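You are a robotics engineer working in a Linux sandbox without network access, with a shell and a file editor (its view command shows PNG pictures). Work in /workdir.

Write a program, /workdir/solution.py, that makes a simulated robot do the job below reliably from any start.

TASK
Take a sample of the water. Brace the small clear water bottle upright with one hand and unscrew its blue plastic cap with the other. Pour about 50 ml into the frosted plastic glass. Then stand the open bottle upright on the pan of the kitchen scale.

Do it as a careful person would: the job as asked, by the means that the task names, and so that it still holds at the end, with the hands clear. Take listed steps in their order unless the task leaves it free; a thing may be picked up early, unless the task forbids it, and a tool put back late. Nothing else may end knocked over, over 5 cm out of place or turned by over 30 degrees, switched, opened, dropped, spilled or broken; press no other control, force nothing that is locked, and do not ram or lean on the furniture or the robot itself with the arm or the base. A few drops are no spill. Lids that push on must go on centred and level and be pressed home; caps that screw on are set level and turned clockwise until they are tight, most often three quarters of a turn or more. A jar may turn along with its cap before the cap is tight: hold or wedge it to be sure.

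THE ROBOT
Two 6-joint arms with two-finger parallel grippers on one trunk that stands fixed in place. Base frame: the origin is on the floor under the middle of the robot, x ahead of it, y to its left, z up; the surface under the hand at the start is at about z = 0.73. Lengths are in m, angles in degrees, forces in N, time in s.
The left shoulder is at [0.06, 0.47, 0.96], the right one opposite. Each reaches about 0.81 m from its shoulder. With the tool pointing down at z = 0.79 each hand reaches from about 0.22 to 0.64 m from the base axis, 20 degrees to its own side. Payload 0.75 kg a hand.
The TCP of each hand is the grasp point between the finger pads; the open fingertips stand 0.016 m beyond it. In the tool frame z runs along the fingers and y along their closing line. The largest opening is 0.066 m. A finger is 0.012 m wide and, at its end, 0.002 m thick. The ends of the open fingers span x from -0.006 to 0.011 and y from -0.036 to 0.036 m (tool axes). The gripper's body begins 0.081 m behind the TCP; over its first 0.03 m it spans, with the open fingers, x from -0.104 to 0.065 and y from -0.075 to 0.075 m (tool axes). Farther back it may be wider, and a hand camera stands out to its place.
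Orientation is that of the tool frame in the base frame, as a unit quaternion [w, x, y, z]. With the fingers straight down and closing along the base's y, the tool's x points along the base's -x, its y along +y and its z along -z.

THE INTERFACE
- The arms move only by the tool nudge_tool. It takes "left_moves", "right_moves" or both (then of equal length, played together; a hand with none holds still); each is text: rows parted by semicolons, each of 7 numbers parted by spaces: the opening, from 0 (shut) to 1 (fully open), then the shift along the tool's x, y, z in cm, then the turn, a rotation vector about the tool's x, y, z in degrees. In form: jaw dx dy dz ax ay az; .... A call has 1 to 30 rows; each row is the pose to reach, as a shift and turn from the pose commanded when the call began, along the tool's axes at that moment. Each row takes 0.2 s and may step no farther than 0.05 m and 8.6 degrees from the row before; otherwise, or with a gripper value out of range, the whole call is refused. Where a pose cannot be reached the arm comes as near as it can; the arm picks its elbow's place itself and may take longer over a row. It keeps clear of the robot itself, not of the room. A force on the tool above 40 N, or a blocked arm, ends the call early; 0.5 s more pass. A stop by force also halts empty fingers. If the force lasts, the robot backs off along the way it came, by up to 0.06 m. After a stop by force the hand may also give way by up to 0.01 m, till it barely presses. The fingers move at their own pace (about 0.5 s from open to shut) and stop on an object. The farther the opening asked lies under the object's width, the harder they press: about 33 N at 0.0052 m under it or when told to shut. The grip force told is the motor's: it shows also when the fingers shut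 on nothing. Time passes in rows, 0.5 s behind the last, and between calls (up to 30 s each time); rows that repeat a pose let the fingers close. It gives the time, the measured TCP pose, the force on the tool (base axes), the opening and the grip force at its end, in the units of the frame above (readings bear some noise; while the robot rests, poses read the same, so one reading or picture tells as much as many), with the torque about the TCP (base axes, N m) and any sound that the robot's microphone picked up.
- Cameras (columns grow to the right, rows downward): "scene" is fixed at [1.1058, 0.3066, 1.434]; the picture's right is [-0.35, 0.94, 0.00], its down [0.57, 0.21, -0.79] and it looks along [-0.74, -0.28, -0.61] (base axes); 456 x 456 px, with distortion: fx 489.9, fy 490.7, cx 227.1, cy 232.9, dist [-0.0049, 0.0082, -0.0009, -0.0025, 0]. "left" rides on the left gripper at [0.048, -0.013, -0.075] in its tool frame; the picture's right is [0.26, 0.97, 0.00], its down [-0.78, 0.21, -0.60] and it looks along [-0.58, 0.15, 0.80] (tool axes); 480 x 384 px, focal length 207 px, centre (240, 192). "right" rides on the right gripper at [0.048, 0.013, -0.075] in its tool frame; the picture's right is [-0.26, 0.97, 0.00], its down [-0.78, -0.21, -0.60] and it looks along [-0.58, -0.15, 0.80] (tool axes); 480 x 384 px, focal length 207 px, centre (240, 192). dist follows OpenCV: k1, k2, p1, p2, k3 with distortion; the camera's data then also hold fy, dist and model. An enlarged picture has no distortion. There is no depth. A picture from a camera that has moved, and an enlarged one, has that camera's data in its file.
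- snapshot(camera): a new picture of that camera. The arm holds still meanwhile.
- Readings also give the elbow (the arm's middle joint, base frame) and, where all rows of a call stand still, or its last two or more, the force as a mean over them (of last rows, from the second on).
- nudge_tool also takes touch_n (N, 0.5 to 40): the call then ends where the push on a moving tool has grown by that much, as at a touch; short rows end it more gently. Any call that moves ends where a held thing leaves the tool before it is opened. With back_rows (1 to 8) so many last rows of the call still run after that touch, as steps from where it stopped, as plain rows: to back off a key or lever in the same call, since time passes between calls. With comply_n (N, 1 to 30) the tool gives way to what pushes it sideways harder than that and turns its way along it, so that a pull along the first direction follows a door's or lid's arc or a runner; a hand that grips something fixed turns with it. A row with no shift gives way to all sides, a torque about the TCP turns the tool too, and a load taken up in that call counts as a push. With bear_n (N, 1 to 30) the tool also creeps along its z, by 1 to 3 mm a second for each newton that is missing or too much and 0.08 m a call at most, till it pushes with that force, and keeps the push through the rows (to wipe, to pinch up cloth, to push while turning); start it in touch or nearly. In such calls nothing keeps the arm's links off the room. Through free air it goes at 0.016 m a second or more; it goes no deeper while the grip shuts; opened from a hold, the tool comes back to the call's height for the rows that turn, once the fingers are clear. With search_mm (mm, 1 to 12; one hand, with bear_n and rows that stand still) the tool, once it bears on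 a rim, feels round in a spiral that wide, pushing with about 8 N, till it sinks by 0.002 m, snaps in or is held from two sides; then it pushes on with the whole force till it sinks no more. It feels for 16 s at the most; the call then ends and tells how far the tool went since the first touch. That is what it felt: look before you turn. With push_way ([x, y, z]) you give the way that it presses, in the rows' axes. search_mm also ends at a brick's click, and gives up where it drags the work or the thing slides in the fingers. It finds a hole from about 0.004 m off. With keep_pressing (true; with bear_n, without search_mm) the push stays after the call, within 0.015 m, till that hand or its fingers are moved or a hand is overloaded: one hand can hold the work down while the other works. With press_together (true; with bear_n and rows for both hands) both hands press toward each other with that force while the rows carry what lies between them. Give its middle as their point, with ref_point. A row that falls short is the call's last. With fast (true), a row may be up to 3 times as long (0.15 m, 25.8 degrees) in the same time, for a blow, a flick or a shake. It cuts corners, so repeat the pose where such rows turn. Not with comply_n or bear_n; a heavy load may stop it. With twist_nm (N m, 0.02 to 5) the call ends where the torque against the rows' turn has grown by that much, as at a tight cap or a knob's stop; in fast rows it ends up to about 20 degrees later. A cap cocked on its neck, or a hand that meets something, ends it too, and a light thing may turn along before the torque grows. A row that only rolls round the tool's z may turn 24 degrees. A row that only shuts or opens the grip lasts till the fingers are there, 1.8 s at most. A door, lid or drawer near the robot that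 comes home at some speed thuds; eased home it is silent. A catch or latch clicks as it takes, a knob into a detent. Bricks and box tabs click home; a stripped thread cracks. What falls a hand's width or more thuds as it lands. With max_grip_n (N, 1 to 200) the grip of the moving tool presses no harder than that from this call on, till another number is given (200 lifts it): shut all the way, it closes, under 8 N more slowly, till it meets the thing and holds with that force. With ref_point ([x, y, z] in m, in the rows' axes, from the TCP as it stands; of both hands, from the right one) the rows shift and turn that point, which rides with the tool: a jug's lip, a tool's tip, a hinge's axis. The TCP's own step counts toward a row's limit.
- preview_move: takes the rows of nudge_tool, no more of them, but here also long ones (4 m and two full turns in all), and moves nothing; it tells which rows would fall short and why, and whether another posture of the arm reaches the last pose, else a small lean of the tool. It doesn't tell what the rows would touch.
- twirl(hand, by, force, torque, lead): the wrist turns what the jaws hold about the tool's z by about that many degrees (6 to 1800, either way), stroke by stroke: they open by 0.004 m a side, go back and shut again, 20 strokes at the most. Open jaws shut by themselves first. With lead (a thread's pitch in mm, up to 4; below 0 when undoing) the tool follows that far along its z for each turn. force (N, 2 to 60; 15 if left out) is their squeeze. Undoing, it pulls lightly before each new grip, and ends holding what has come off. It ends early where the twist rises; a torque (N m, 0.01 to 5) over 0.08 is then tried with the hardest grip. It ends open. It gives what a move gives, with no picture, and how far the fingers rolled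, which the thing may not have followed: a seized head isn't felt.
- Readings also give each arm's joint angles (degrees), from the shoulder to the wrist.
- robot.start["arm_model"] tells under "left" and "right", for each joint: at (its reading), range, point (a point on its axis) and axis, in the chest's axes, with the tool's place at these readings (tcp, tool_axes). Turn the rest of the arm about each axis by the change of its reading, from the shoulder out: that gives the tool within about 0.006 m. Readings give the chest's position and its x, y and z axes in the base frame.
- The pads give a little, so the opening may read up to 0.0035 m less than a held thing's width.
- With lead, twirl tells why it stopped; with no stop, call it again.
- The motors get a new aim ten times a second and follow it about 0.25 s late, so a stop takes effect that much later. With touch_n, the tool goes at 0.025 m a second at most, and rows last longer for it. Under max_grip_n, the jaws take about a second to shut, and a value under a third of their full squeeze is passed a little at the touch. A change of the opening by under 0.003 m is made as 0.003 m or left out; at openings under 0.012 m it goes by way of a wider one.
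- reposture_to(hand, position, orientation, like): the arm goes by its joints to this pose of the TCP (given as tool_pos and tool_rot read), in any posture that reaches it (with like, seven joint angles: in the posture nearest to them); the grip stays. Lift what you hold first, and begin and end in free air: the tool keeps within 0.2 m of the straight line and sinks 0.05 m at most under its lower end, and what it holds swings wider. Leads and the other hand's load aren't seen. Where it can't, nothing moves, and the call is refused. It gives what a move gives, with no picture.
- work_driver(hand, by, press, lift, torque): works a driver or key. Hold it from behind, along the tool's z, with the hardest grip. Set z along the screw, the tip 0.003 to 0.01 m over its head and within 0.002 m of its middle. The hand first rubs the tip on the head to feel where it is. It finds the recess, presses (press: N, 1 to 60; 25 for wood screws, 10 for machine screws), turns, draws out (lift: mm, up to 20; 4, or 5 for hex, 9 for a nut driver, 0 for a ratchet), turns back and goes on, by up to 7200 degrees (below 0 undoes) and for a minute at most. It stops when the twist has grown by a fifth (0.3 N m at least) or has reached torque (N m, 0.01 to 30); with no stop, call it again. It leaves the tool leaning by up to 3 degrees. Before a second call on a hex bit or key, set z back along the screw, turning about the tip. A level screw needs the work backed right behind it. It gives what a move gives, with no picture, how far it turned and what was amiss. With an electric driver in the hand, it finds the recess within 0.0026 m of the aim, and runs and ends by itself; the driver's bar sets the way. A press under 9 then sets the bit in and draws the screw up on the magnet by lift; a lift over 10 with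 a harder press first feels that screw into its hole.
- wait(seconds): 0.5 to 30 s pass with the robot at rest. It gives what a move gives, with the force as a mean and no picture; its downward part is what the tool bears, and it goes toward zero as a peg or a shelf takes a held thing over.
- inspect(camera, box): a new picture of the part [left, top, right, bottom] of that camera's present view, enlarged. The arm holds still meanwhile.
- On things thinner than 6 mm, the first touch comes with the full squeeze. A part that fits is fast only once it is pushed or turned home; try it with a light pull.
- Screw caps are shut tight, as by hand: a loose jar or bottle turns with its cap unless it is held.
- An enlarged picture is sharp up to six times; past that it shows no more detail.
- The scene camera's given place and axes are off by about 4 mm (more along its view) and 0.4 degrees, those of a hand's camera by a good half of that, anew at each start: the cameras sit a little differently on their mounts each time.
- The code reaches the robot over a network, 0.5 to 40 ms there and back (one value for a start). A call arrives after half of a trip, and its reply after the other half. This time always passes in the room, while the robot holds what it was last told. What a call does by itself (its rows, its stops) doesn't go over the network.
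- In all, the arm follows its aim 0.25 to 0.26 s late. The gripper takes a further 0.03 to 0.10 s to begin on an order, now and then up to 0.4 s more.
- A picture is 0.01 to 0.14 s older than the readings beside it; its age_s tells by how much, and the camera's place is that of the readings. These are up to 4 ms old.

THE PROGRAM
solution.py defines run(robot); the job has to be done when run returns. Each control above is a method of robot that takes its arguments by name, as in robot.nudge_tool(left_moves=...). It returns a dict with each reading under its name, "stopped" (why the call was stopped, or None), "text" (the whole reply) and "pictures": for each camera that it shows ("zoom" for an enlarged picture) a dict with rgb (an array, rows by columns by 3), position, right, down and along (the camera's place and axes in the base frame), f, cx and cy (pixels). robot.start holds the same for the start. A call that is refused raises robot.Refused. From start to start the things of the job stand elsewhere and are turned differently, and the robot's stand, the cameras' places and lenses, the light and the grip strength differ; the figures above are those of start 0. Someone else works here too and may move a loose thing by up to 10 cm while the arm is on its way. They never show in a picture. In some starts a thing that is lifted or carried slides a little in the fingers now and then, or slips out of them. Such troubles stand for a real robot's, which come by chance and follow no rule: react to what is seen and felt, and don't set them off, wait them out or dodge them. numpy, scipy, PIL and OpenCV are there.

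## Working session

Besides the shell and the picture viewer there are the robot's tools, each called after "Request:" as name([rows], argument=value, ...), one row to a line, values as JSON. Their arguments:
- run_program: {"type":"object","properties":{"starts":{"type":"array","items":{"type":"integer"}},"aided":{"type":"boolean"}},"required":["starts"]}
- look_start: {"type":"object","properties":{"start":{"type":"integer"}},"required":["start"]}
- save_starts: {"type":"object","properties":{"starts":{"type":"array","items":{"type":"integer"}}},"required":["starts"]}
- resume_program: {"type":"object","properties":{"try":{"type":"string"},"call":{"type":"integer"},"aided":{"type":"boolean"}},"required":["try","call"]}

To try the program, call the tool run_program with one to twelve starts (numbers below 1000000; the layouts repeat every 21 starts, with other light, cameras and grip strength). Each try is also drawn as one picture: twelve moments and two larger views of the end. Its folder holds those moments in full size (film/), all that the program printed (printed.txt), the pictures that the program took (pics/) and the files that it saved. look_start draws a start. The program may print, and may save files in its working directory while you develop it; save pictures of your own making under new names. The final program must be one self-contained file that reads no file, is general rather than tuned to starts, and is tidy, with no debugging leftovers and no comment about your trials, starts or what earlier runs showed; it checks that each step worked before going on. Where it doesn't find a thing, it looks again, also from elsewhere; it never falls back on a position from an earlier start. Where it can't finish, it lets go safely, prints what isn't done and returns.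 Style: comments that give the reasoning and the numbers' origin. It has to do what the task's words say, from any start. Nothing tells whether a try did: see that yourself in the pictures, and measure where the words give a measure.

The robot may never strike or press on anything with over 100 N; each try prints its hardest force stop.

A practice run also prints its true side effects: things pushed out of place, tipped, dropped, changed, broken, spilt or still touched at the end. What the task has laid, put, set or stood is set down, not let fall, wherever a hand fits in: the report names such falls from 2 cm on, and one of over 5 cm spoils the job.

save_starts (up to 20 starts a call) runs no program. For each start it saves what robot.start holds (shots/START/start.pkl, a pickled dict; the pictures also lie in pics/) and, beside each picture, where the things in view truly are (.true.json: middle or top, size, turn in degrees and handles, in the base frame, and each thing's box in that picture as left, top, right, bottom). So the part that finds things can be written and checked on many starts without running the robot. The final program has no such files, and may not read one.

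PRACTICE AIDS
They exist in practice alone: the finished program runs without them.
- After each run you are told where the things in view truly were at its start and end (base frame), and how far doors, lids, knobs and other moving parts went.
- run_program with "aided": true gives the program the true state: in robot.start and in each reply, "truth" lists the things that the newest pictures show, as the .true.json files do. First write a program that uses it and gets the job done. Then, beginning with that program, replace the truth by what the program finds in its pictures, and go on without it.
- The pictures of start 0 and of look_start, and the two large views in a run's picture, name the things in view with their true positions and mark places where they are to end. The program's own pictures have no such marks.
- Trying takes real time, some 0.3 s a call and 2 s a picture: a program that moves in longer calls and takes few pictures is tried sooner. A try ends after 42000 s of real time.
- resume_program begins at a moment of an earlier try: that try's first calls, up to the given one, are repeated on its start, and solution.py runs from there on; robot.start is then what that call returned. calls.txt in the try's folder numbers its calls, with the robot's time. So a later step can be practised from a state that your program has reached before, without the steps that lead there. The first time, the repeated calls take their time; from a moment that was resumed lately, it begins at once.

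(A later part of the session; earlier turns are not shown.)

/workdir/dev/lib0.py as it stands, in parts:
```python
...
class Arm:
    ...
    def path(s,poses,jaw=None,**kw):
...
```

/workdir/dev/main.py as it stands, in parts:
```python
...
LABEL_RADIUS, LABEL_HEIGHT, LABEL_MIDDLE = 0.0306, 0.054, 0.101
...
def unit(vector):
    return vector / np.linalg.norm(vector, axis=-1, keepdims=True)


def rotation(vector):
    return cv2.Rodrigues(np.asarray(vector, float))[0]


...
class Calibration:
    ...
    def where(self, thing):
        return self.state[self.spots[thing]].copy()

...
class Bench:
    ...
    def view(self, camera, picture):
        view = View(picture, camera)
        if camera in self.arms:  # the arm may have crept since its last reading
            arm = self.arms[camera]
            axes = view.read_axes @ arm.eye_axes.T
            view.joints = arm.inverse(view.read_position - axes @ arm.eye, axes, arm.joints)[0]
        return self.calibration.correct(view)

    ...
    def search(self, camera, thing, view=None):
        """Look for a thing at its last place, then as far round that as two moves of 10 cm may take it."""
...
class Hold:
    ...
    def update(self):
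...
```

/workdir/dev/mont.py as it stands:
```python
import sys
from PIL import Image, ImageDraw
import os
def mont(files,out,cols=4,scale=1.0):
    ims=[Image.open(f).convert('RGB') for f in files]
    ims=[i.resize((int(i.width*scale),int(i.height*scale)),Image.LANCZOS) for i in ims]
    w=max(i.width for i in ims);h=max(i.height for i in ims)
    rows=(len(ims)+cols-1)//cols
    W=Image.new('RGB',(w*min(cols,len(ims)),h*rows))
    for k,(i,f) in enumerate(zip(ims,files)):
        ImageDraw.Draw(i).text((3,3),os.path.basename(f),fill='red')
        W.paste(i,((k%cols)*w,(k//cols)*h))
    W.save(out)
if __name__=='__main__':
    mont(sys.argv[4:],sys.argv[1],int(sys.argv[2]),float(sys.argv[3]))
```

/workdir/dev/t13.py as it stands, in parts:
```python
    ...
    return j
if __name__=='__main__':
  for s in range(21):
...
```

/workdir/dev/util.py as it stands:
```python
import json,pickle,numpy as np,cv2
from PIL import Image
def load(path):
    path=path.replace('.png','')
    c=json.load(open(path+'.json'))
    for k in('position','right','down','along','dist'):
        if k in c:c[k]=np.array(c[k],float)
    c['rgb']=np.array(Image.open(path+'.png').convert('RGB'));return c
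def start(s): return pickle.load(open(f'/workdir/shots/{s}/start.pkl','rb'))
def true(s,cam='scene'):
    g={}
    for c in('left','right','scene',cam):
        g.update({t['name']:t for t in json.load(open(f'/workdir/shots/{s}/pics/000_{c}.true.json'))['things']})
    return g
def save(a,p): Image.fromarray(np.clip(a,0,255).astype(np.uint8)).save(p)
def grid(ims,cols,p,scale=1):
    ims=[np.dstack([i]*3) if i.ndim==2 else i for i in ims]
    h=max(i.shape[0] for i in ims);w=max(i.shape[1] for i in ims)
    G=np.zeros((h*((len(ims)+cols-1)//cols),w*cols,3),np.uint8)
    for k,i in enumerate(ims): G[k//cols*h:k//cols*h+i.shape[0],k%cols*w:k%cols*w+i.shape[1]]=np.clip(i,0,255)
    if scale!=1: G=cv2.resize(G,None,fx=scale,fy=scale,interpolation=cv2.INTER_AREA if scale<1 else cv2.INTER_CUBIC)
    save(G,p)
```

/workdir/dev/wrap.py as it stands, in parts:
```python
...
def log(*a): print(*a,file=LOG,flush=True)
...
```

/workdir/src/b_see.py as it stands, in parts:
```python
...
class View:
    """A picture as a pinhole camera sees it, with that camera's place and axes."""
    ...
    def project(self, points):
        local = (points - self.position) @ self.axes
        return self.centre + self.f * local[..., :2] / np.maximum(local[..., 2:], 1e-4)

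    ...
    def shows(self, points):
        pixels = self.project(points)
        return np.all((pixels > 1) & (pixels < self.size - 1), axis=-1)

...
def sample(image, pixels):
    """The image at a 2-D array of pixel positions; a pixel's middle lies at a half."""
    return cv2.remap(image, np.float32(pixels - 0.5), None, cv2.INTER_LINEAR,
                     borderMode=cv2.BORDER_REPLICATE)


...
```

```bash
cd /workdir && for s in 7 1 26; do echo == $s; grep -E "GAUGE|REST|<< plan_pour" runs/022_start$s/log.txt | grep -v "V 0.0 run 0" | cut -c1-130 | awk '{printf "%s | ", ($1=="GAUGE"? $3" "$5" V"$7" r"$9" f"$11" q"$13 : $0)} END{print ""}'; done; grep -B8 -A6 "RAISE" runs/022_start2/log.txt | grep -v "stops so far" | head -24 | cut -c1-230
```

```text
== 7
#145 t=198.6 << plan_pour (Plan(toward=np.float64(-147.96794148313916), azimuth=np.float64(-69.96794148313916), floor=0.033), arra | t=234.45 81.8 V0.0 r1 f0.0 q7.0 | t=235.34 82.9 V0.0 r1 f0.0 q7.0 | t=235.49 82.9 V9.4 r1 f5.7 q5.9 | t=235.65 82.9 V7.0 r1 f7.0 q6.2 | t=235.79 82.9 V10.2 r0 f8.9 q7.2 | t=235.93 82.9 V11.7 r0 f10.7 q7.9 | t=236.08 82.9 V12.5 r0 f12.6 q9.2 | t=236.23 82.9 V10.9 r1 f14.0 q10.4 | t=236.38 82.9 V12.5 r1 f14.3 q8.9 | t=236.95 84.2 V15.6 r0 f15.7 q4.8 | t=237.10 84.2 V19.5 r1 f18.3 q6.6 | t=237.25 84.2 V16.4 r0 f18.0 q5.2 | t=237.39 84.2 V22.9 r1 f20.4 q6.5 | t=237.54 84.2 V20.3 r1 f21.3 q6.9 | t=237.69 84.2 V25.4 r0 f23.9 q8.8 | t=237.84 84.2 V25.4 r1 f25.6 q9.4 | t=237.98 84.2 V28.0 r0 f28.1 q11.4 | t=238.13 84.2 V26.3 r1 f28.6 q10.0 | t=238.28 84.2 V29.7 r1 f30.1 q10.0 | t=238.43 84.2 V29.7 r1 f31.1 q9.5 | t=238.59 84.2 V29.7 r1 f31.6 q8.4 | t=238.74 84.2 V33.9 r0 f33.5 q9.2 | t=238.88 84.2 V33.9 r0 f34.1 q8.0 | t=239.03 84.2 V28.8 r0 f33.4 q6.5 | t=239.18 84.2 V31.4 r0 f32.9 q4.6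 | t=239.33 84.2 V33.9 r0 f33.7 q4.6 | t=239.47 84.2 V33.9 r0 f34.1 q4.1 | t=239.62 84.2 V34.7 r0 f34.8 q4.3 | t=239.77 84.2 V33.9 r0 f34.6 q3.2 | t=240.15 84.8 V41.6 r0 f38.5 q5.4 | t=240.30 84.8 V36.4 r0 f38.8 q5.5 | t=240.45 84.8 V39.8 r0 f40.5 q6.9 | t=240.59 84.8 V39.8 r1 f41.0 q6.5 | t=240.74 84.8 V47.9 r0 f43.7 q7.7 | t=240.89 84.8 V44.3 r0 f45.1 q8.3 | t=241.04 84.8 V45.2 r1 f46.3 q8.5 | REST 52.4 [52.4 52.4 52.4] after [46.3  8.5] lag 0.72 tilt 84.8 | 
== 1
#136 t=175.4 << plan_pour (Plan(toward=np.float64(-93.59458254416992), azimuth=np.float64(-15.594582544169917), floor=0.033), arra | t=213.15 84.9 V13.3 r0 f13.9 q14.7 | t=213.30 84.9 V16.4 r0 f16.5 q15.1 | t=213.45 84.9 V18.0 r0 f18.6 q14.9 | t=213.60 84.9 V19.5 r0 f20.5 q14.6 | t=213.74 84.9 V20.3 r0 f22.0 q14.0 | t=213.89 84.9 V22.9 r0 f23.3 q12.0 | t=214.04 84.9 V22.9 r0 f24.3 q10.9 | t=214.19 84.9 V22.9 r0 f24.7 q9.4 | t=214.34 84.9 V25.4 r0 f26.0 q9.2 | t=214.49 84.9 V27.1 r0 f27.4 q9.3 | t=214.63 84.9 V28.8 r0 f28.9 q9.4 | t=214.78 84.9 V28.0 r0 f29.4 q8.3 | t=214.93 84.9 V30.5 r0 f30.6 q8.2 | t=215.08 84.9 V30.5 r0 f31.4 q7.8 | t=215.23 84.9 V32.2 r0 f32.5 q7.7 | t=215.38 84.9 V32.2 r0 f33.3 q7.2 | t=215.53 84.9 V33.9 r0 f34.4 q7.4 | t=215.67 84.9 V33.1 r0 f34.7 q6.6 | t=215.83 84.9 V34.7 r0 f35.2 q5.8 | t=215.98 84.9 V34.7 r0 f35.5 q5.2 | t=216.12 84.9 V34.7 r0 f35.8 q4.7 | t=216.27 84.9 V36.4 r0 f36.6 q4.8 | t=216.42 84.9 V39.0 r0 f37.6 q4.9 | t=216.57 84.9 V37.3 r0 f38.1 q4.7 | t=216.71 84.9 V39.0 r0 f38.8 q4.7 | t=216.87 84.9 V40.7 r0 f40.1 q5.2 | t=217.02 84.9 V39.0 r0 f40.4 q4.8 | t=217.17 84.9 V38.1 r0 f40.4 q4.3 | t=217.31 84.9 V31.4 r0 f37.7 q1.1 | t=217.85 86.1 V43.4 r0 f39.5 q1.1 | t=217.99 86.1 V44.3 r0 f42.3 q3.7 | t=218.15 86.1 V43.4 r0 f43.2 q4.1 | t=218.30 86.1 V47.0 r0 f45.4 q5.9 | t=218.45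 86.1 V48.8 r0 f48.0 q8.5 | REST 56.9 [56.9 56.9 56.9] after [48.   8.5] lag 1.05 tilt 86.1 | 
== 26
#142 t=185.8 << plan_pour (Plan(toward=np.float64(-120.74684251061944), azimuth=np.float64(-42.74684251061943), floor=0.033), arra | t=225.75 83.3 V0.0 r1 f0.0 q7.0 | t=225.89 83.3 V0.0 r1 f0.0 q7.0 | t=226.74 83.9 V10.2 r1 f10.2 q11.2 | t=226.89 83.9 V6.2 r1 f8.8 q8.2 | t=227.03 83.9 V12.5 r1 f11.2 q9.3 | t=227.18 83.9 V10.9 r1 f12.2 q9.0 | t=227.33 83.9 V11.7 r1 f13.2 q9.1 | t=227.48 83.9 V10.9 r1 f13.5 q8.1 | t=227.62 83.9 V13.3 r1 f12.9 q4.4 | t=227.78 83.9 V12.5 r1 f13.2 q3.8 | t=228.65 85.0 V22.9 r1 f22.1 q8.3 | t=228.80 85.0 V21.2 r1 f22.6 q8.0 | t=228.95 85.0 V28.0 r0 f25.9 q10.1 | t=229.10 85.0 V28.0 r1 f27.8 q10.5 | t=229.25 85.0 V29.7 r1 f30.0 q11.8 | t=229.40 85.0 V29.7 r0 f31.3 q11.4 | t=229.55 85.0 V23.7 r1 f28.6 q5.0 | t=229.71 85.0 V19.5 r1 f25.2 q1.0 | t=230.25 86.2 V36.4 r1 f31.7 q5.1 | t=230.39 86.2 V37.3 r1 f34.3 q6.1 | t=230.54 86.2 V37.3 r1 f36.6 q8.0 | t=230.68 86.2 V39.0 r1 f38.9 q9.7 | t=230.83 86.2 V39.8 r1 f41.3 q12.0 | t=230.98 86.2 V43.4 r1 f44.6 q15.4 | REST 51.5 [51.5 51.5 51.5] after [44.6 15.4] lag 0.45 tilt 86.2 | 
#112 t=135.2 << unscrew None bottle [0.401, -0.083, 0.826] 120.0 1 @ 135.2
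#112 t=135.2 >> lay_cap_down
#113 t=140.6   r.glide at [ 469. -268.  993.] off [-0.9  1.5  0.6] dq [ 0.2 -0.1  0.1 -0.  -0.1  0. ] sag [-0.1 -1.3 -0.6  0.1  0.1  0.1] gap 0.0294 F [20.0, 11.0, 5.0] q [26. 20. 76. -1. 84.  0.]
#114 t=143.1   r.move at [ 473. -270.  771.] off [3.  0.3 2.6] dq [-0.1 -0.  -0.6  0.   0.3  0.2] sag [ 0.  -1.2 -0.1  0.1 -0.1 -0. ] gap 0.0294 F [3.9, 4.0, 4.5] q [26. 37. 93. -1. 50.  0.]
#115 t=144.0   r.settle at [ 472. -270.  769.] off [ 1.8 -0.2  0.3] dq [-0.1  0.2 -0.4  0.1  0.2 -0.1] sag [ 0.2 -1.4  0.2  0.  -0.3  0.1] gap 0.0294 F [4.2, 0.9, 4.4] q [26. 37. 93. -1. 50. -0.]
#116 t=145.7   r.move at [ 471. -269.  754.] off [0.6 0.6 7. ] dq [ 0.  -1.   0.2 -0.   0.4  0.1] sag [ 0.2 -1.4  0.2  0.  -0.3  0.1] gap 0.0294 F [2.1, -0.3, 15.6] q [26. 39. 94. -1. 47.  0.]
#120 t=149.3   r.sink at [ 473. -268.  753.] off [3.3 2.3 6.4] dq [ 0.  -0.8 -0.1  0.2 -0.2 -0.1] sag [ 0.   1.3  0.1  0.  -0.5 -0.2] gap 0.0294 F [4.0, 2.3, 35.2] q [26. 39. 94. -1. 47. -0.]
   RAISE release the right arm stopped: stopped in row 1 (right hand): the force on the tool passed its limit at 40 N (the readings are from after the stop); the commanded pose is now the measured one
   RAISE lay_cap_down the right arm stopped: stopped in row 1 (right hand): the force on the tool passed its limit at 40 N (the readings are from after the stop); the commanded pose is now the measured one
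#121 t=150.1 >> lay_cap_down
#122 t=150.9   r.swing at [ 471. -267.  746.] off [ 1.4 -2.9 -0.6] dq [-0.4  0.   0.1 -0.  -0.2 -0.4] sag [ 0.   1.3  0.1  0.  -0.5 -0.2] gap 0.0453 F [0.6, -2.5, 20.4] q [26. 40. 94. -0. 46.  0.]
#123 t=154.0   r.move at [ 471. -262. 1006.] off [  1.6   2.5 -23.9] dq [ 0.2  2.7  0.4  0.1 -0.4 -0.1] sag [-0.1 -0.8 -0.2  0.  -0.2 -0.1] gap 0.066 F [-2.3, -0.5, -8.6] q [27. 22. 70. -0. 90.  1.]
```

```bash
cd /workdir && cat > /tmp/h1.py <<'E'
import sys,glob; sys.path.insert(0,'dev')
from util import *; from main import *
vs=[v for v in pickle.load(open('runs/022_start2/views.pkl','rb')) if v[0]=='hold']
print(len(vs))
ims=[v[1]['rgb'] for v in vs]
grid([ims[i] for i in (0,2,4,6,7,12)],3,'/tmp/m1.png',1)
E
python3 /tmp/h1.py; ls runs/022_start2/pics | tail -60 | grep zoom.png | tr '\n' ' '
```

```text
22
229_zoom.png 232_zoom.png 234_zoom.png 237_zoom.png 239_zoom.png 242_zoom.png 244_zoom.png 246_zoom.png 249_zoom.png 252_zoom.png 253_zoom.png 254_zoom.png 255_zoom.png 256_zoom.png 257_zoom.png 258_zoom.png 259_zoom.png 261_zoom.png 263_zoom.png 264_zoom.png 265_zoom.png 272_zoom.png 275_zoom.png 
```

View /tmp/m1.png

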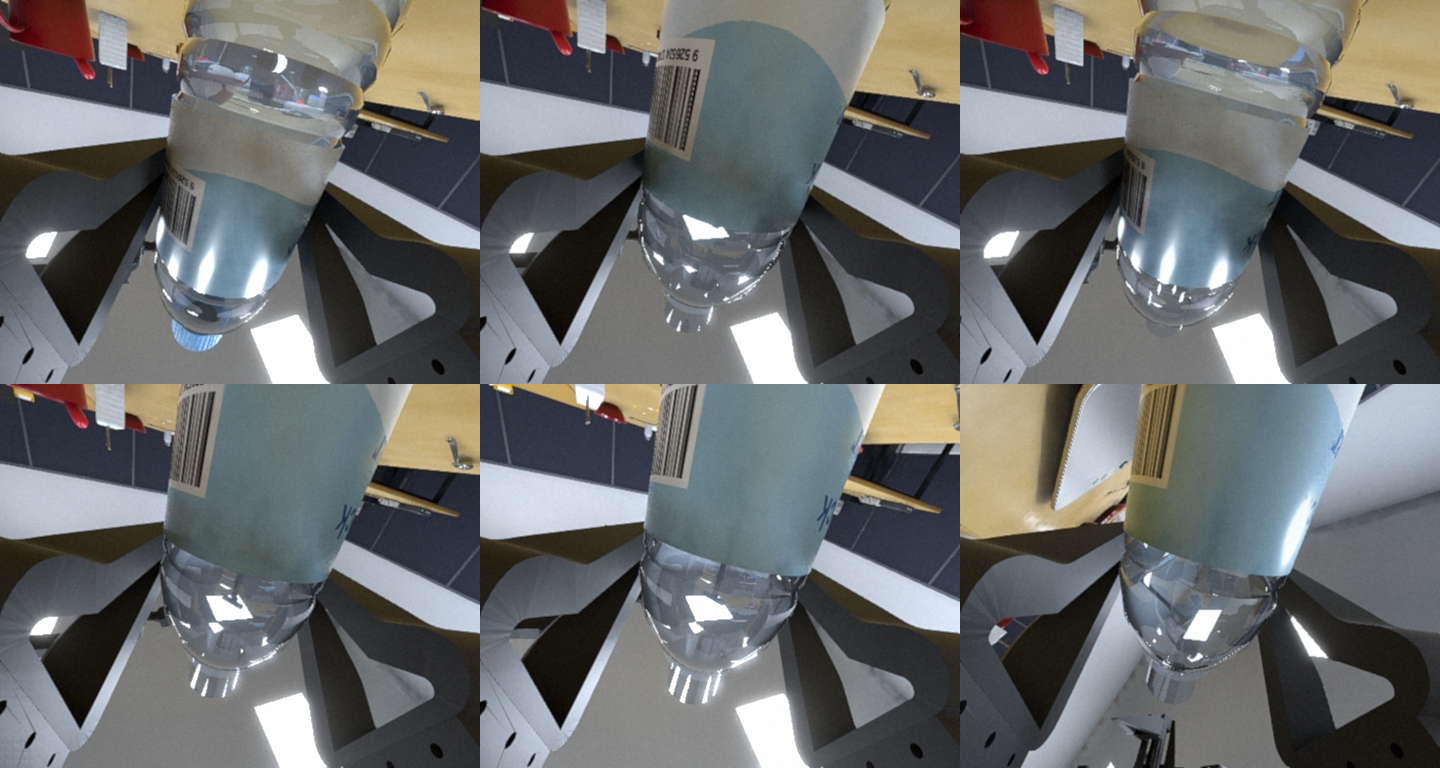

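```bash
cd /workdir && cat > dev/t24.py <<'E'
import sys,glob,re; sys.path.insert(0,'dev')
from util import *; from main import *
np.set_printoptions(suppress=True,precision=1,linewidth=200)
def holds(d):
    out=[]
    for v in pickle.load(open(d+'/views.pkl','rb')):
        if v[0]=='hold' and len(v)==5:
            w=View.__new__(View); w.__dict__.update(v[1]); out.append((w,v[2],v[3],v[4]))
    return out
def label_points(view,middles,axes):
    """rim pairs and side pairs"""
    out=view.position-middles; out=out-axes*np.sum(out*axes,-1,keepdims=True)
    dist=np.linalg.norm(out,axis=-1,keepdims=True); out=out/dist; side=np.cross(axes,out)
    def at(angle,h,r=LABEL_RADIUS):
        return view.project(middles[:,None]+h[...,None]*axes[:,None]+r*(np.cos(angle)[...,None]*out[:,None]+np.sin(angle)[...,None]*side[:,None]))
    return at,np.arccos(np.minimum(LABEL_RADIUS/dist,1))
def score(view,logs,teal,middles,axes,w):
    at,graze=label_points(view,middles,axes)
    a=graze*np.linspace(-.85,.85,15); top=np.full(15,LABEL_HEIGHT/2)
    rim=np.clip(sample(teal,at(a,top-w*2))-sample(teal,at(a,top+w*2)),-.15,.15).mean(1)/.15
    h=np.tile(np.linspace(-1,1,10)*(LABEL_HEIGHT/2-.002),2); a=graze*np.repeat([-1,1],10)
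    pi,po=at(a,h,LABEL_RADIUS-w),at(a,h,LABEL_RADIUS+w)
    ok=np.all((po>1)&(po<view.size-1),-1)
    d=np.minimum(np.linalg.norm(sample(logs,pi)-sample(logs,po),axis=-1),.5)/.5
    sides=np.where(ok,d,.6).mean(1)
    return rim,sides
def fit(view,m0,a0):
    logs=view.logs(); teal=logs[...,1]-logs[...,0]
    best=np.array([.02,0,0,0.])
    for steps,counts,w in (((.002,.001,.002,.06),(15,1,5,8),.001),((.0007,.0005,.0007,.02),(4,2,4,4),.0005)):
        g=best+np.stack(np.meshgrid(*[s*np.arange(-c,c+1) for s,c in zip(steps,counts)]),-1).reshape(-1,4)
        axes=Rotation.from_rotvec(g[:,3:]*[0,1,0]).apply(a0)
        r,s=score(view,logs,teal,m0+g[:,:3],axes,w)
        i=np.argmax(r+s-0.2*np.abs(g[:,3])); best=g[i]
    return best,r[i],s[i]
def draw(view,m0,a0,b):
    ax=rotation([0,b[3],0])@a0; at,gr=label_points(view,(m0+b[:3])[None],ax[None]); im=view.rgb.copy()
    P=[at(gr*np.linspace(-1,1,20),np.full(20,h))[0] for h in(-.027,.027)]+[at(gr*np.full(20,s),np.linspace(-.027,.027,20))[0] for s in(-1,1)]
    for p in np.vstack(P): cv2.circle(im,tuple(np.int32(p)),1,(255,0,0),-1)
    return im
if __name__=='__main__':
  ims=[]
  for d in sorted(glob.glob('runs/02[0-9]_start*')):
    H=holds(d); L=[l for l in open(d+'/log.txt') if l.startswith('HELD')]
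    res=[];k=0;prev=None
    for v,m0,a0,t in H:
        first=prev is None or not np.allclose(prev,m0); prev=m0
        t0=time.time(); b,r,s=fit(v,m0,a0); dt=time.time()-t0
        if first: b0=b; res.append(f'\n  REF {b[:3]*1000} {np.degrees(b[3]):.0f} ({r:.2f} {s:.2f})'); ims.append(draw(v,m0,a0,b)); continue
        m=re.search(r'change (None|\[.*?\] \[.*?\])',L[k]).group(1); k+=1
        n=[float(x) for x in re.findall(r'-?\d+\.?\d*',m)]
        c=np.array([(b-b0)[0]*1000,(b-b0)[2]*1000,np.degrees((b-b0)[3])])
        res.append(' '.join('%.0f'%x for x in (c-n[:3] if n else c))+('' if n else '*')+(f'!({r:.2f} {s:.2f})' if r<.6 or s<.6 else ''))
    print(d,' | '.join(res))
  print(dt)
  grid([i[:,100:400] for i in ims],7,'/tmp/m1.png',.75)
E
python3 dev/t24.py
```

```text
runs/020_start1 
  REF [7.3 0.5 8. ] -3 (0.38 0.94) | 0 -0 -1!(0.40 0.87) | 0 -0 -1!(0.42 0.88) | 1 -0 -0!(0.39 0.90) | -13 -2 6!(0.54 0.88) | -11 -2 8 | -12 -2 4 | -11 -2 6 | -11 -1 6 | -11 -1 6 | -11 -2 6 | -11 -2 6 | -11 -2 6 | -11 -2 5 | -11 -2 6 | -11 -1 6 | -11 -1 6 | -11 -1 5 | -11 -1 6 | -11 -1 5
runs/020_start12 
  REF [6.8 1.5 4.1] -6 (0.18 0.78) | -13 -2 5!(0.28 0.89) | -1 -0 6!(0.16 0.93) | -1 -0 5!(0.17 0.88) | -14 -1 8!(0.48 0.84) | -13 -2 6!(0.46 0.88) | -13 -2 5!(0.44 0.97) | -13 -2 5!(0.44 0.97) | -12 -3 3 | -12 -3 3 | -12 -2 4!(0.41 0.92) | -14 -1 7!(0.46 0.88)
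runs/020_start26 
  REF [9.2 0.5 9.4] -7 (0.34 0.79) | -17 -5 6!(0.32 0.93) | -17 -5 6!(0.32 0.94) | -17 -5 6!(0.36 0.92) | -17 -5 7!(0.34 0.91)
runs/020_start7 
  REF [9.3 0.  6. ] 1 (0.44 0.84) | -1 1 -0!(0.47 0.86) | -1 1 0!(0.44 0.90) | 
  REF [13.3  0.5  7.4] -2 (0.41 0.92) | 0 0 0!(0.40 0.91) | -18 -3 2 | 
  REF [-6.   0.5  4. ] 0 (0.40 0.93) | 2 -1 -1!(0.40 0.91) | 2 -1 -0!(0.45 0.90) | 
  REF [8.7 0.5 6.7] -2 (0.53 0.97) | -14 -3 2!(0.41 0.90) | -13 -3 3!(0.43 0.94)
runs/021_start0 
  REF [8.1 0.5 6.6] -2 (0.34 0.89) | 0 0 1!(0.39 0.87) | -2 2 2!(0.41 0.83) | -16 -2 1!(0.39 0.92) | -16 -2 5!(0.42 0.84) | -16 -2 3!(0.48 0.88) | -16 -2 3!(0.42 0.89) | -16 -2 4!(0.34 0.91) | -1 1 -4!(0.41 0.83) | 17 5 -1!(0.47 0.75) | -14 -2 3!(0.39 0.86) | 1 0 1!(0.37 0.79) | -0 1 1!(0.44 0.72) | 1 0 1!(0.48 0.70) | -0 1 1!(0.55 0.69) | 1 -0 7!(0.51 0.67) | 1 0 1!(0.53 0.63) | -16 -2 6!(0.45 0.82) | -17 -2 4!(0.31 0.89)
runs/021_start1 
  REF [8.7 0.5 6.7] 1 (0.42 0.86) | -1 -0 -3!(0.38 0.85) | -2 0 -4!(0.39 0.85) | -2 0 -3!(0.39 0.79) | -15 -3 -1!(0.33 0.91) | -15 -3 -1!(0.38 0.89) | -14 -3 1!(0.37 0.80) | -14 -3 2!(0.51 0.76) | -13 -3 1!(0.59 0.78) | -14 -3 2!(0.60 0.81) | -14 -3 2!(0.53 0.81) | -14 -3 2!(0.55 0.79) | -13 -3 1!(0.54 0.84) | -14 -3 2!(0.58 0.84) | -14 -3 2!(0.57 0.84) | -14 -3 2 | -14 -3 1 | -14 -2 1 | -14 -2 1!(0.51 0.93) | -12 -3 1!(0.44 0.95)
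runs/021_start26 
  REF [ 8.7  0.  10. ] -8 (0.30 0.87) | -17 -5 8!(0.33 0.93) | -17 -5 8!(0.32 0.96) | -16 -5 10!(0.34 0.94) | -16 -5 9!(0.34 0.95)
runs/021_start7 
  REF [6.8 0.5 5.3] -7 (0.51 0.81) | 2 0 7!(0.44 0.92) | -11 -3 8!(0.43 0.96) | 
  REF [9.4 1.  4.6] -1 (0.55 0.93) | -0 0 -0!(0.56 0.96) | -1 1 0!(0.55 0.95) | 
  REF [ 8.8 -0.5  6.6] 5 (0.37 0.86) | -15 -3 -5!(0.42 0.91) | -15 -2 -3!(0.39 0.92) | 
  REF [10.6  1.5  3.4] -1 (0.40 0.97) | 0 0 0!(0.39 0.97) | -11 -4 0!(0.52 1.00)
runs/022_start1 
  REF [ 8.7 -1.   7.3] 0 (0.32 0.88) | -17 -2 0!(0.30 0.92) | 0 0 -0!(0.35 0.96) | -1 0 -2!(0.39 0.84) | -16 -3 2!(0.36 0.77) | -16 -3 3!(0.46 0.91) | -15 -3 1!(0.37 0.86) | -2 1 -6!(0.49 0.78) | -1 0 -3!(0.57 0.76) | -2 1 -4!(0.52 0.77) | 1 -1 2 | -0 0 -0!(0.57 0.75) | -1 0 -0 | -0 0 -0 | -0 0 -0!(0.59 0.77) | 0 -1 -0 | 0 -1 -0!(0.59 0.80) | 0 0 1!(0.38 0.88) | -0 0 -1!(0.44 0.88)
runs/022_start2 
  REF [-9.4 -1.5  4.7] 0 (0.21 0.92) | 2 -1 1!(0.28 0.89) | 5 0 -3!(0.52 0.88) | 7 -3 3!(0.55 0.87) | 
  REF [-6.   0.   5.3] -1 (0.28 0.91) | -0 0 -0!(0.30 0.89) | 36 5 -3*!(0.47 0.83) | 35 7 -8*!(0.40 0.86) | 35 7 -8*!(0.39 0.83) | 9 -1 -0*!(0.11 0.80) | 33 1 -19*!(0.30 0.64) | 7 -1 6*!(0.06 0.84) | 30 8 -18*!(0.41 0.64) | 35 7 -9*!(0.50 0.76) | 32 8 -15*!(0.47 0.70) | 35 6 -8*!(0.48 0.84) | 36 7 -7*!(0.47 0.84) | 14 1 -3*!(0.22 0.87) | 36 7 -7*!(0.50 0.86) | 35 6 -9*!(0.53 0.90) | 36 7 -6*!(0.38 0.79) | 35 7 -8*!(0.35 0.87)
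runs/022_start26 
  REF [-5.9  0.5  4. ] -1 (0.22 0.92) | 13 3 -1!(0.36 0.93) | -1 0 2!(0.29 0.89) | -2 0 1!(0.36 0.85) | -2 0 1!(0.42 0.88) | -2 0 3 | -2 0 1!(0.58 0.92) | -2 0 2!(0.58 0.93) | -2 0 2!(0.55 0.90) | -3 0 1 | -0 -1 1!(0.46 0.97) | -3 0 1!(0.43 0.94) | -2 -0 1!(0.43 0.88) | -3 0 1!(0.49 0.94) | 28 6 -4!(0.55 0.71) | -2 0 3!(0.49 0.94) | -2 -0 0!(0.41 0.90) | -2 0 0!(0.40 0.80)
runs/022_start7 
  REF [-6.6 -0.5  8.6] 0 (0.39 0.79) | -0 0 -1!(0.43 0.91) | -1 0 -1!(0.47 0.87) | -1 0 -1!(0.44 0.78) | 2 0 -1 | 2 1 1 | 15 5 -5 | 15 5 -5 | 15 5 -3 | 2 0 -3 | 2 0 -4 | 2 0 -2 | 2 0 -3 | 2 0 -3 | 2 0 -3 | 3 -1 -3 | 4 -1 3 | 2 0 1!(0.53 0.95)
0.1699826717376709
```

View /tmp/m1.png

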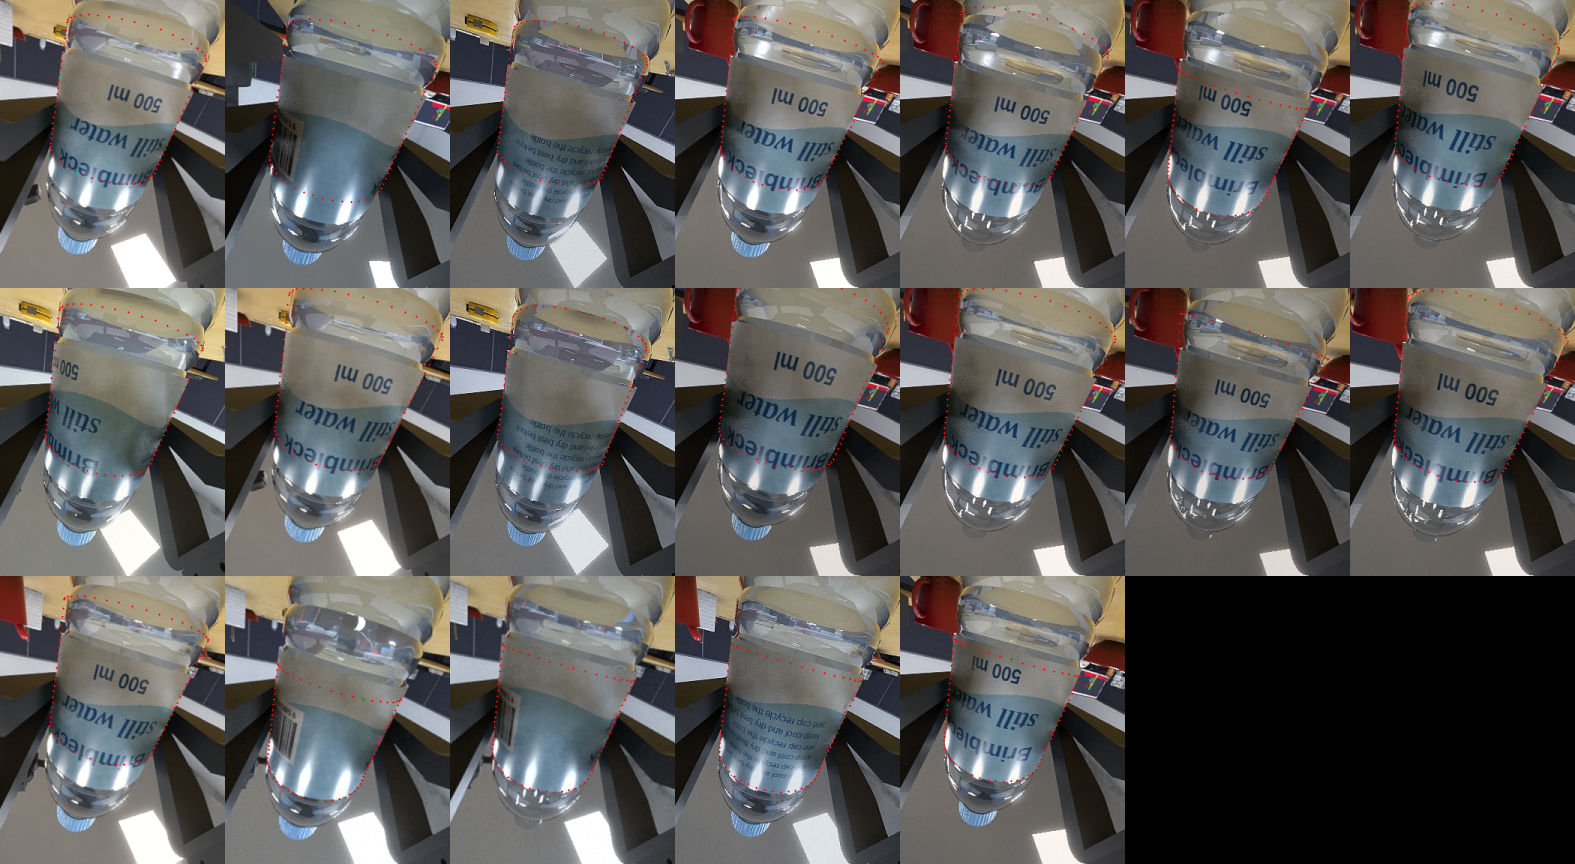

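```bash
cd /workdir && cat > dev/t25.py <<'E'
import sys,glob,re; sys.path.insert(0,'dev')
from t24 import *
def wall(v,m0,a0,da=1.0,dh=.0005):
    side=unit(np.cross(a0,v.position-m0))
    angles,heights=np.meshgrid(np.radians(np.arange(-62,62,da)),np.arange(-.05,.04,dh))
    return m0+heights[...,None]*a0+LABEL_RADIUS*(np.cos(angles)[...,None]*np.cross(side,a0)+np.sin(angles)[...,None]*side)
if __name__=='__main__':
  rows=[[],[],[]]
  for d,idx in (('runs/022_start2',(0,2,4,6,9,12,20)),('runs/020_start12',(0,4,9)),('runs/020_start1',(0,4,12)),('runs/020_start7',(3,5)),('runs/022_start26',(0,14)),('runs/021_start0',(0,9,16))):
    H=holds(d)
    for i in idx:
        v,m0,a0,t=H[i]; P=v.project(wall(v,m0,a0,1.6)); L=sample(v.logs(),P); ok=v.shows(wall(v,m0,a0,1.6))
        rows[0].append((sample(v.rgb,P)*ok[...,None])[::-1])
        rows[1].append((np.clip((L[...,1]-L[...,0])*600+60,0,255)*ok)[::-1])
        rows[2].append((np.clip((L[...,2]-L[...,0])*350+120,0,255)*ok)[::-1])
  grid(sum(rows,[]),len(rows[0]),'/tmp/m1.png',1.15)
E
python3 dev/t25.py
```

```text
(no output)
```

View /tmp/m1.png

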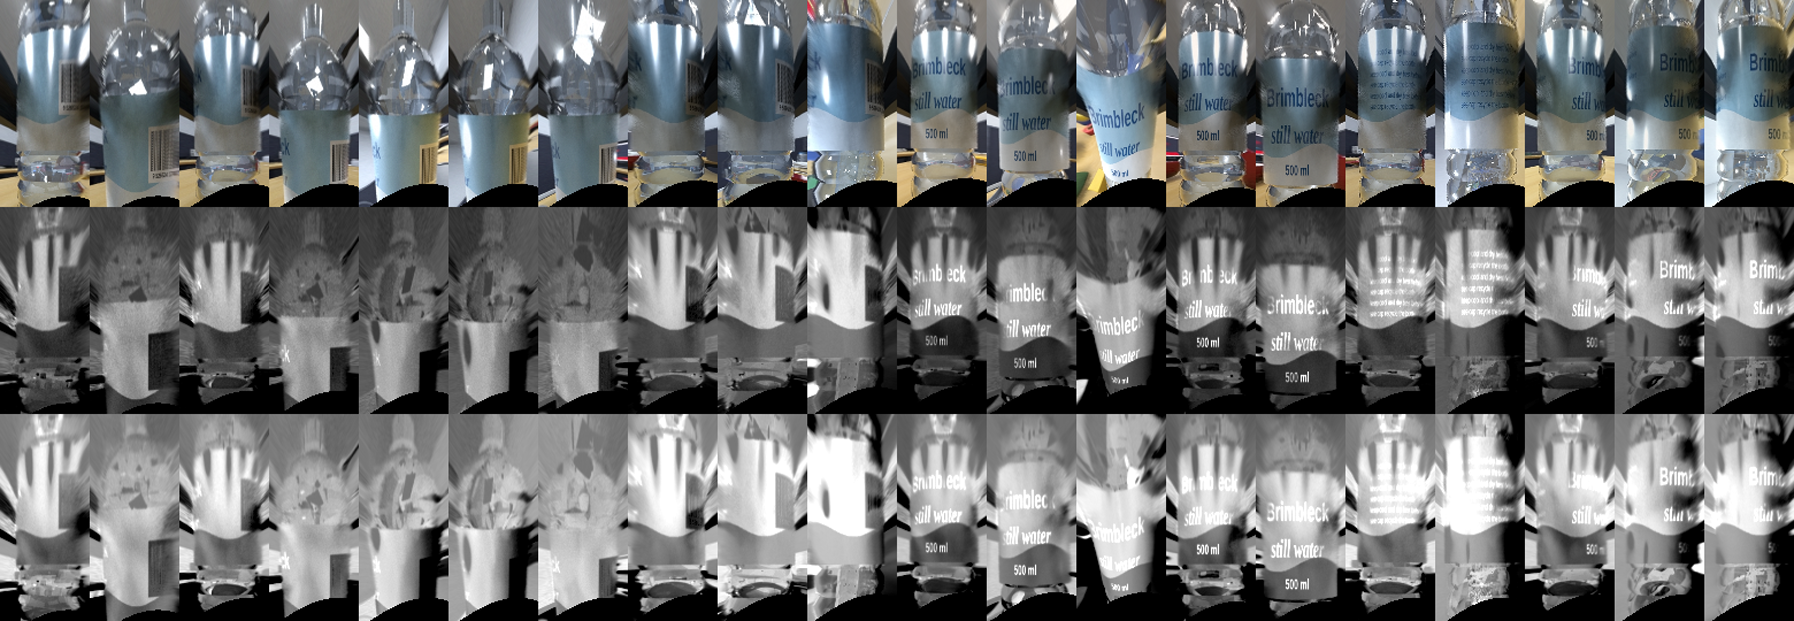

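```bash
cd /workdir && python3 dev/mont.py /tmp/m1.png 4 0.8 runs/022_start2/pics/{239,246,249,252,255,259,261,265}_zoom.png runs/022_start{1,7,26}/rest.png
```

```text
(no output)
```

View /tmp/m1.png

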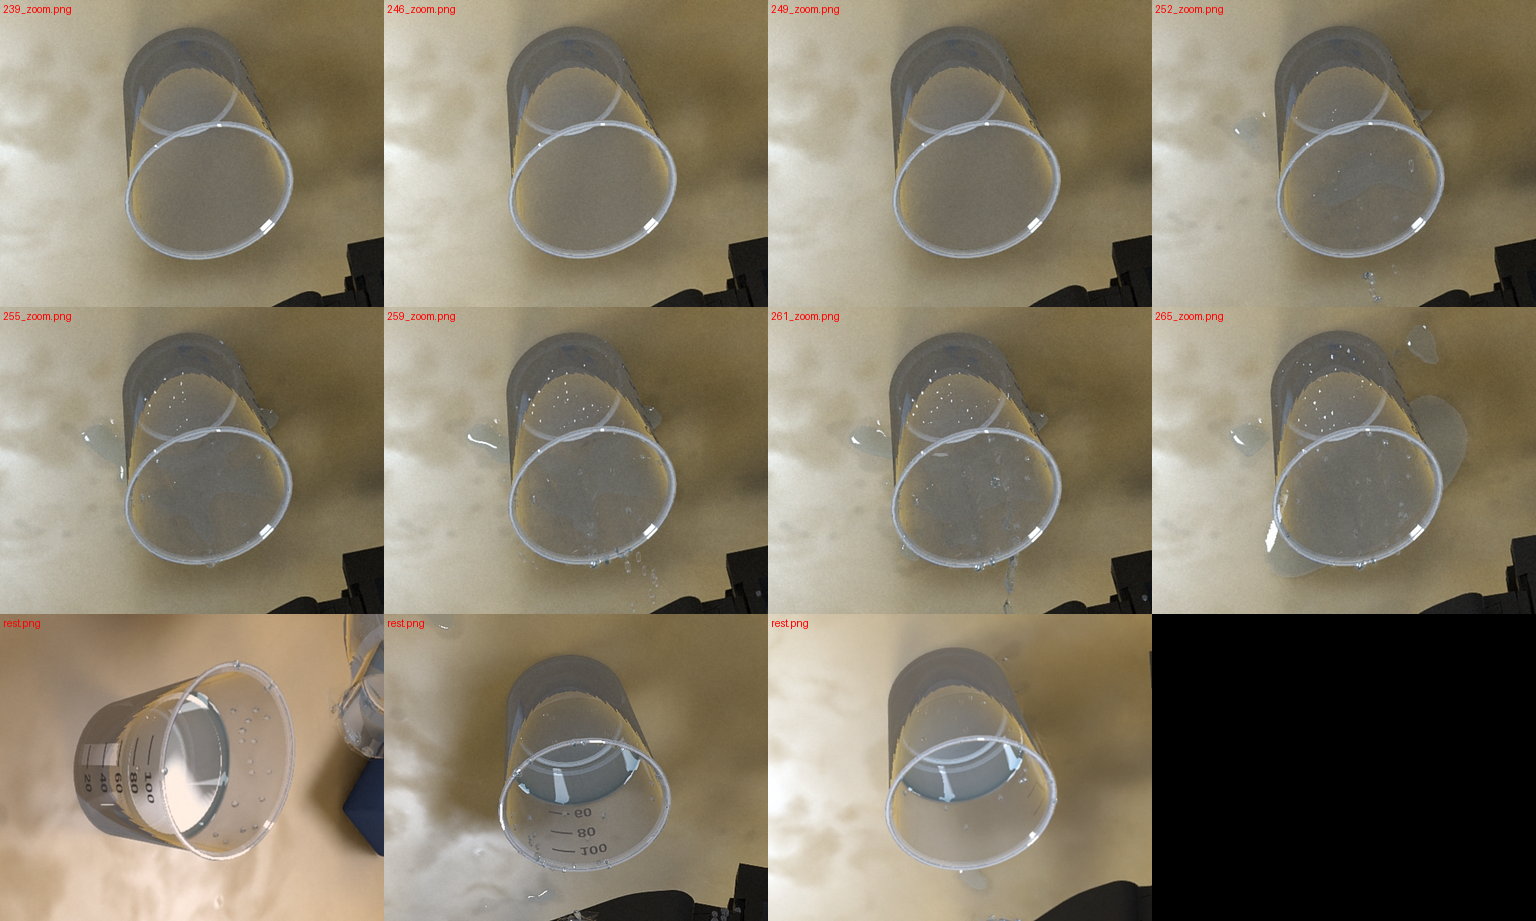

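```bash
cd /workdir && cat > dev/t26.py <<'E'
import sys,glob,re; sys.path.insert(0,'dev')
from t25 import *
def band(v,m0,a0):
    W=wall(v,m0,a0,.4,.0002)[:,80:-80]; hs=np.arange(-.05,.04,.0002)
    L=sample(v.logs(),v.project(W)); teal=np.percentile(L[...,1]-L[...,0],75,axis=1)
    teal=np.minimum(teal,np.percentile(teal,72))
    thr=(teal.max()+np.median(teal[-25:]))/2
    c=np.cumsum(teal-thr); 
    top=np.argmax(c-np.minimum.accumulate(c)); bot=np.argmin(c[:top+1])
    return hs[bot],hs[top],teal.max(),np.median(teal[-25:])
for d in sorted(glob.glob('runs/02[0-9]_start*')):
    H=holds(d); L=[l for l in open(d+'/log.txt') if l.startswith('HELD')]
    res=[];k=0;prev=None
    for v,m0,a0,t in H:
        first=prev is None or not np.allclose(prev,m0); prev=m0
        b=np.array(band(v,m0,a0))
        if first: b0=b; res.append(f'\n  REF {b[:2]*1000} {b[2]:.2f} {b[3]:.2f}'); continue
        m=re.search(r'change (None|\[.*?\] \[.*?\])',L[k]).group(1); k+=1
        n=[float(x) for x in re.findall(r'-?\d+\.?\d*',m)]
        c=(b0-b)[:2]*1000
        res.append('%.0f %.0f'%tuple(c)+(' (%.0f %.0f %.0f)'%tuple(n[:3]) if n and max(map(abs,n[:3]))>3 else '' if n else '*'))
    print(d,' | '.join(res))
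E
python3 dev/t26.py; cat runs/02[0-2]_start*/log.txt | grep -E "[lr]\.(move|settle|glide)" | python3 -c "
import sys,re,numpy as np
R={'l':[],'r':[]}
for l in sys.stdin:
    s=re.search(r' ([lr])\.',l).group(1); sag=[float(x) for x in re.search(r'sag \[(.*?)\]',l).group(1).split()]; F=eval(re.search(r'F (\[.*?\])',l).group(1))
    R[s].append(sag+[F[2]])
np.set_printoptions(suppress=True,precision=1)
for s in R: print(s,len(R[s])); print(np.percentile(R[s],[0,1,5,50,95,98,99,100],axis=0))
"
```

```text
runs/020_start1 
  REF [-9.8 25.8] 0.18 0.09 | 2 -1 | 2 -1 | 2 -1 | 11 7 (8 -0 -3) | 16 10 (8 0 -11) | 20 15 (8 1 -23) | 21 17 (8 2 -29) | 21 17 (8 1 -29) | 21 17 (8 1 -29) | 21 17 (8 2 -29) | 21 17 (8 2 -29) | 21 17 (8 2 -29) | 21 17 (8 2 -29) | 21 17 (8 2 -29) | 21 17 (8 1 -29) | 21 17 (8 1 -29) | 21 17 (7 1 -30) | 21 17 (8 1 -29) | 21 17 (8 1 -29)
runs/020_start12 
  REF [-13.2  28.8] 0.24 0.16 | -0 0 | 0 0 | 0 0 | 0 1 | 0 0 | 0 0 | 0 -0 | 0 -0 | 0 -0 | 0 0 | -0 0
runs/020_start26 
  REF [-8.2 26.4] 0.20 0.11 | 3 -0 | 3 -0 | 3 -0 | 3 -0
runs/020_start7 
  REF [-12.4  25.8] 0.18 0.10 | 0 -1 | 1 -1 | 
  REF [-12.8  26. ] 0.18 0.03 | 0 0 | 15 12 (15 -0 -1) | 
  REF [-13.8  26. ] 0.19 0.02 | 0 0 | 1 0 | 
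  REF [-13.6  25.8] 0.18 0.02 | 0 0 | 1 0
runs/021_start0 
  REF [-12.2  26.6] 0.20 0.11 | -0 -2 | 0 -2 | 0 -2 | 0 -2 | 0 -2 | 0 -2 | 0 -2 | 0 -2 | 1 -2 | 1 -2 | 1 -2 | 1 -2 | 1 -2 | 1 -1 | 1 -1 | 1 -1 | 0 -2 | 0 -1
runs/021_start1 
  REF [-8.6 26.6] 0.18 0.09 | 2 -2 | 2 -2 | 3 -2 | 3 -2 | 5 -1 | 9 -0 (4 -4 -6) | 9 -1 (4 -4 -6) | 9 -1 (3 -4 -7) | 9 -1 (4 -4 -6) | 8 -1 (4 -4 -6) | 8 -1 (4 -4 -7) | 8 -1 (4 -4 -7) | 8 1 (4 -4 -7) | 8 -0 (4 -4 -6) | 9 -1 (4 -4 -7) | 9 -1 (4 -4 -6) | 9 -1 (4 -4 -7) | 9 -1 (3 -4 -7) | 9 -1 (4 -4 -6)
runs/021_start26 
  REF [-8.6 25.6] 0.20 0.12 | 3 -0 | 3 -1 | 4 -2 | 4 -2
runs/021_start7 
  REF [-8.6 27.4] 0.19 0.10 | 3 -1 | 3 -0 | 
  REF [-11.4  27.6] 0.18 0.03 | 0 0 | 1 0 | 
  REF [-12.8  26.4] 0.19 0.03 | 0 0 | 1 0 | 
  REF [-11.4  29. ] 0.19 0.04 | 0 -0 | 3 2 (4 -1 -2)
runs/022_start1 
  REF [-12.2  26.4] 0.18 0.09 | 0 -1 | 1 -1 | 1 -1 | 1 -1 (-0 -1 -3) | 1 -2 | 1 -1 (-0 -1 -3) | 1 -0 (-0 -1 -3) | 1 -0 (-0 -1 -3) | 1 -0 (-0 -1 -3) | 1 -1 (-0 -1 -3) | 1 -2 (-0 -1 -3) | 1 -1 (-0 -1 -3) | 1 -1 (-0 -1 -3) | 1 -1 (-0 -1 -3) | 1 -1 (-0 -1 -3) | 1 -1 (-0 -1 -3) | 1 -1 (-0 -1 -3) | 1 -2 (-0 -1 -4)
runs/022_start2 
  REF [-13.4  26.2] 0.20 0.12 | -0 0 | 30 27 (28 3 -2) | 30 27 (27 6 -7) | 
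  REF [-14.2  24.4] 0.21 0.04 | 0 0 | 36 27* | 36 32* | 36 35* | 36 35* | 36 32* | 36 35* | 36 35* | 36 35* | 36 35* | 36 35* | 36 35* | 36 35* | 36 35* | 36 35* | 36 35* | 36 20*
runs/022_start26 
  REF [-12.2  26.6] 0.21 0.13 | -1 -3 | 0 -3 | 0 -3 | 0 -3 | 0 -3 | 0 -3 | 0 -3 | 0 -3 | 0 -3 | 0 -3 | 0 -3 | 0 -3 | 0 -3 | 0 -3 | 0 -3 | 0 -3 | 0 -3
runs/022_start7 
  REF [-14.4  22. ] 0.19 0.00 | -0 -0 | 1 0 | 1 -0 | 16 11 (14 -2 -7) | 17 11 (14 -2 -6) | 17 11 (14 -2 -7) | 17 11 (14 -2 -7) | 17 11 (14 -2 -7) | 17 11 (14 -2 -7) | 17 12 (14 -2 -7) | 16 12 (14 -2 -7) | 16 12 (14 -2 -7) | 17 12 (14 -1 -6) | 17 11 (14 -2 -7) | 17 11 (14 -1 -6) | 17 11 (14 -1 -6) | 17 11 (14 -2 -7)
l 403
[[ -0.4  -4.6  -1.6  -0.9  -0.8  -1.2 -22.1]
 [ -0.3  -3.2  -1.   -0.6  -0.7  -1.  -18.9]
 [ -0.1  -2.9  -0.8  -0.4  -0.6  -0.4 -15.2]
 [  0.   -1.3  -0.4   0.   -0.2   0.    4.2]
 [  0.2  -0.8  -0.    0.5   0.2   0.4   8.7]
 [  0.3  -0.7   0.    0.7   0.4   0.5   9.8]
 [  0.3  -0.6   0.2   0.7   0.5   0.7  10. ]
 [  0.5   1.9   1.    1.    1.5   0.8  29.3]]
r 505
[[ -0.5  -2.7  -1.6  -0.8  -0.8  -0.6 -13.3]
 [ -0.2  -2.4  -1.2  -0.3  -0.5  -0.4 -12. ]
 [ -0.2  -2.1  -0.9  -0.2  -0.4  -0.3 -10.9]
 [  0.   -1.3  -0.4   0.    0.    0.    0.6]
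 [  0.2  -0.7   0.1   0.3   0.3   0.3   7.6]
 [  0.2  -0.7   0.2   0.3   0.4   0.4  10.3]
 [  0.2  -0.6   0.3   0.4   0.5   0.4  12. ]
 [  0.3  -0.5   0.5   0.5   0.6   0.8  15.6]]
```

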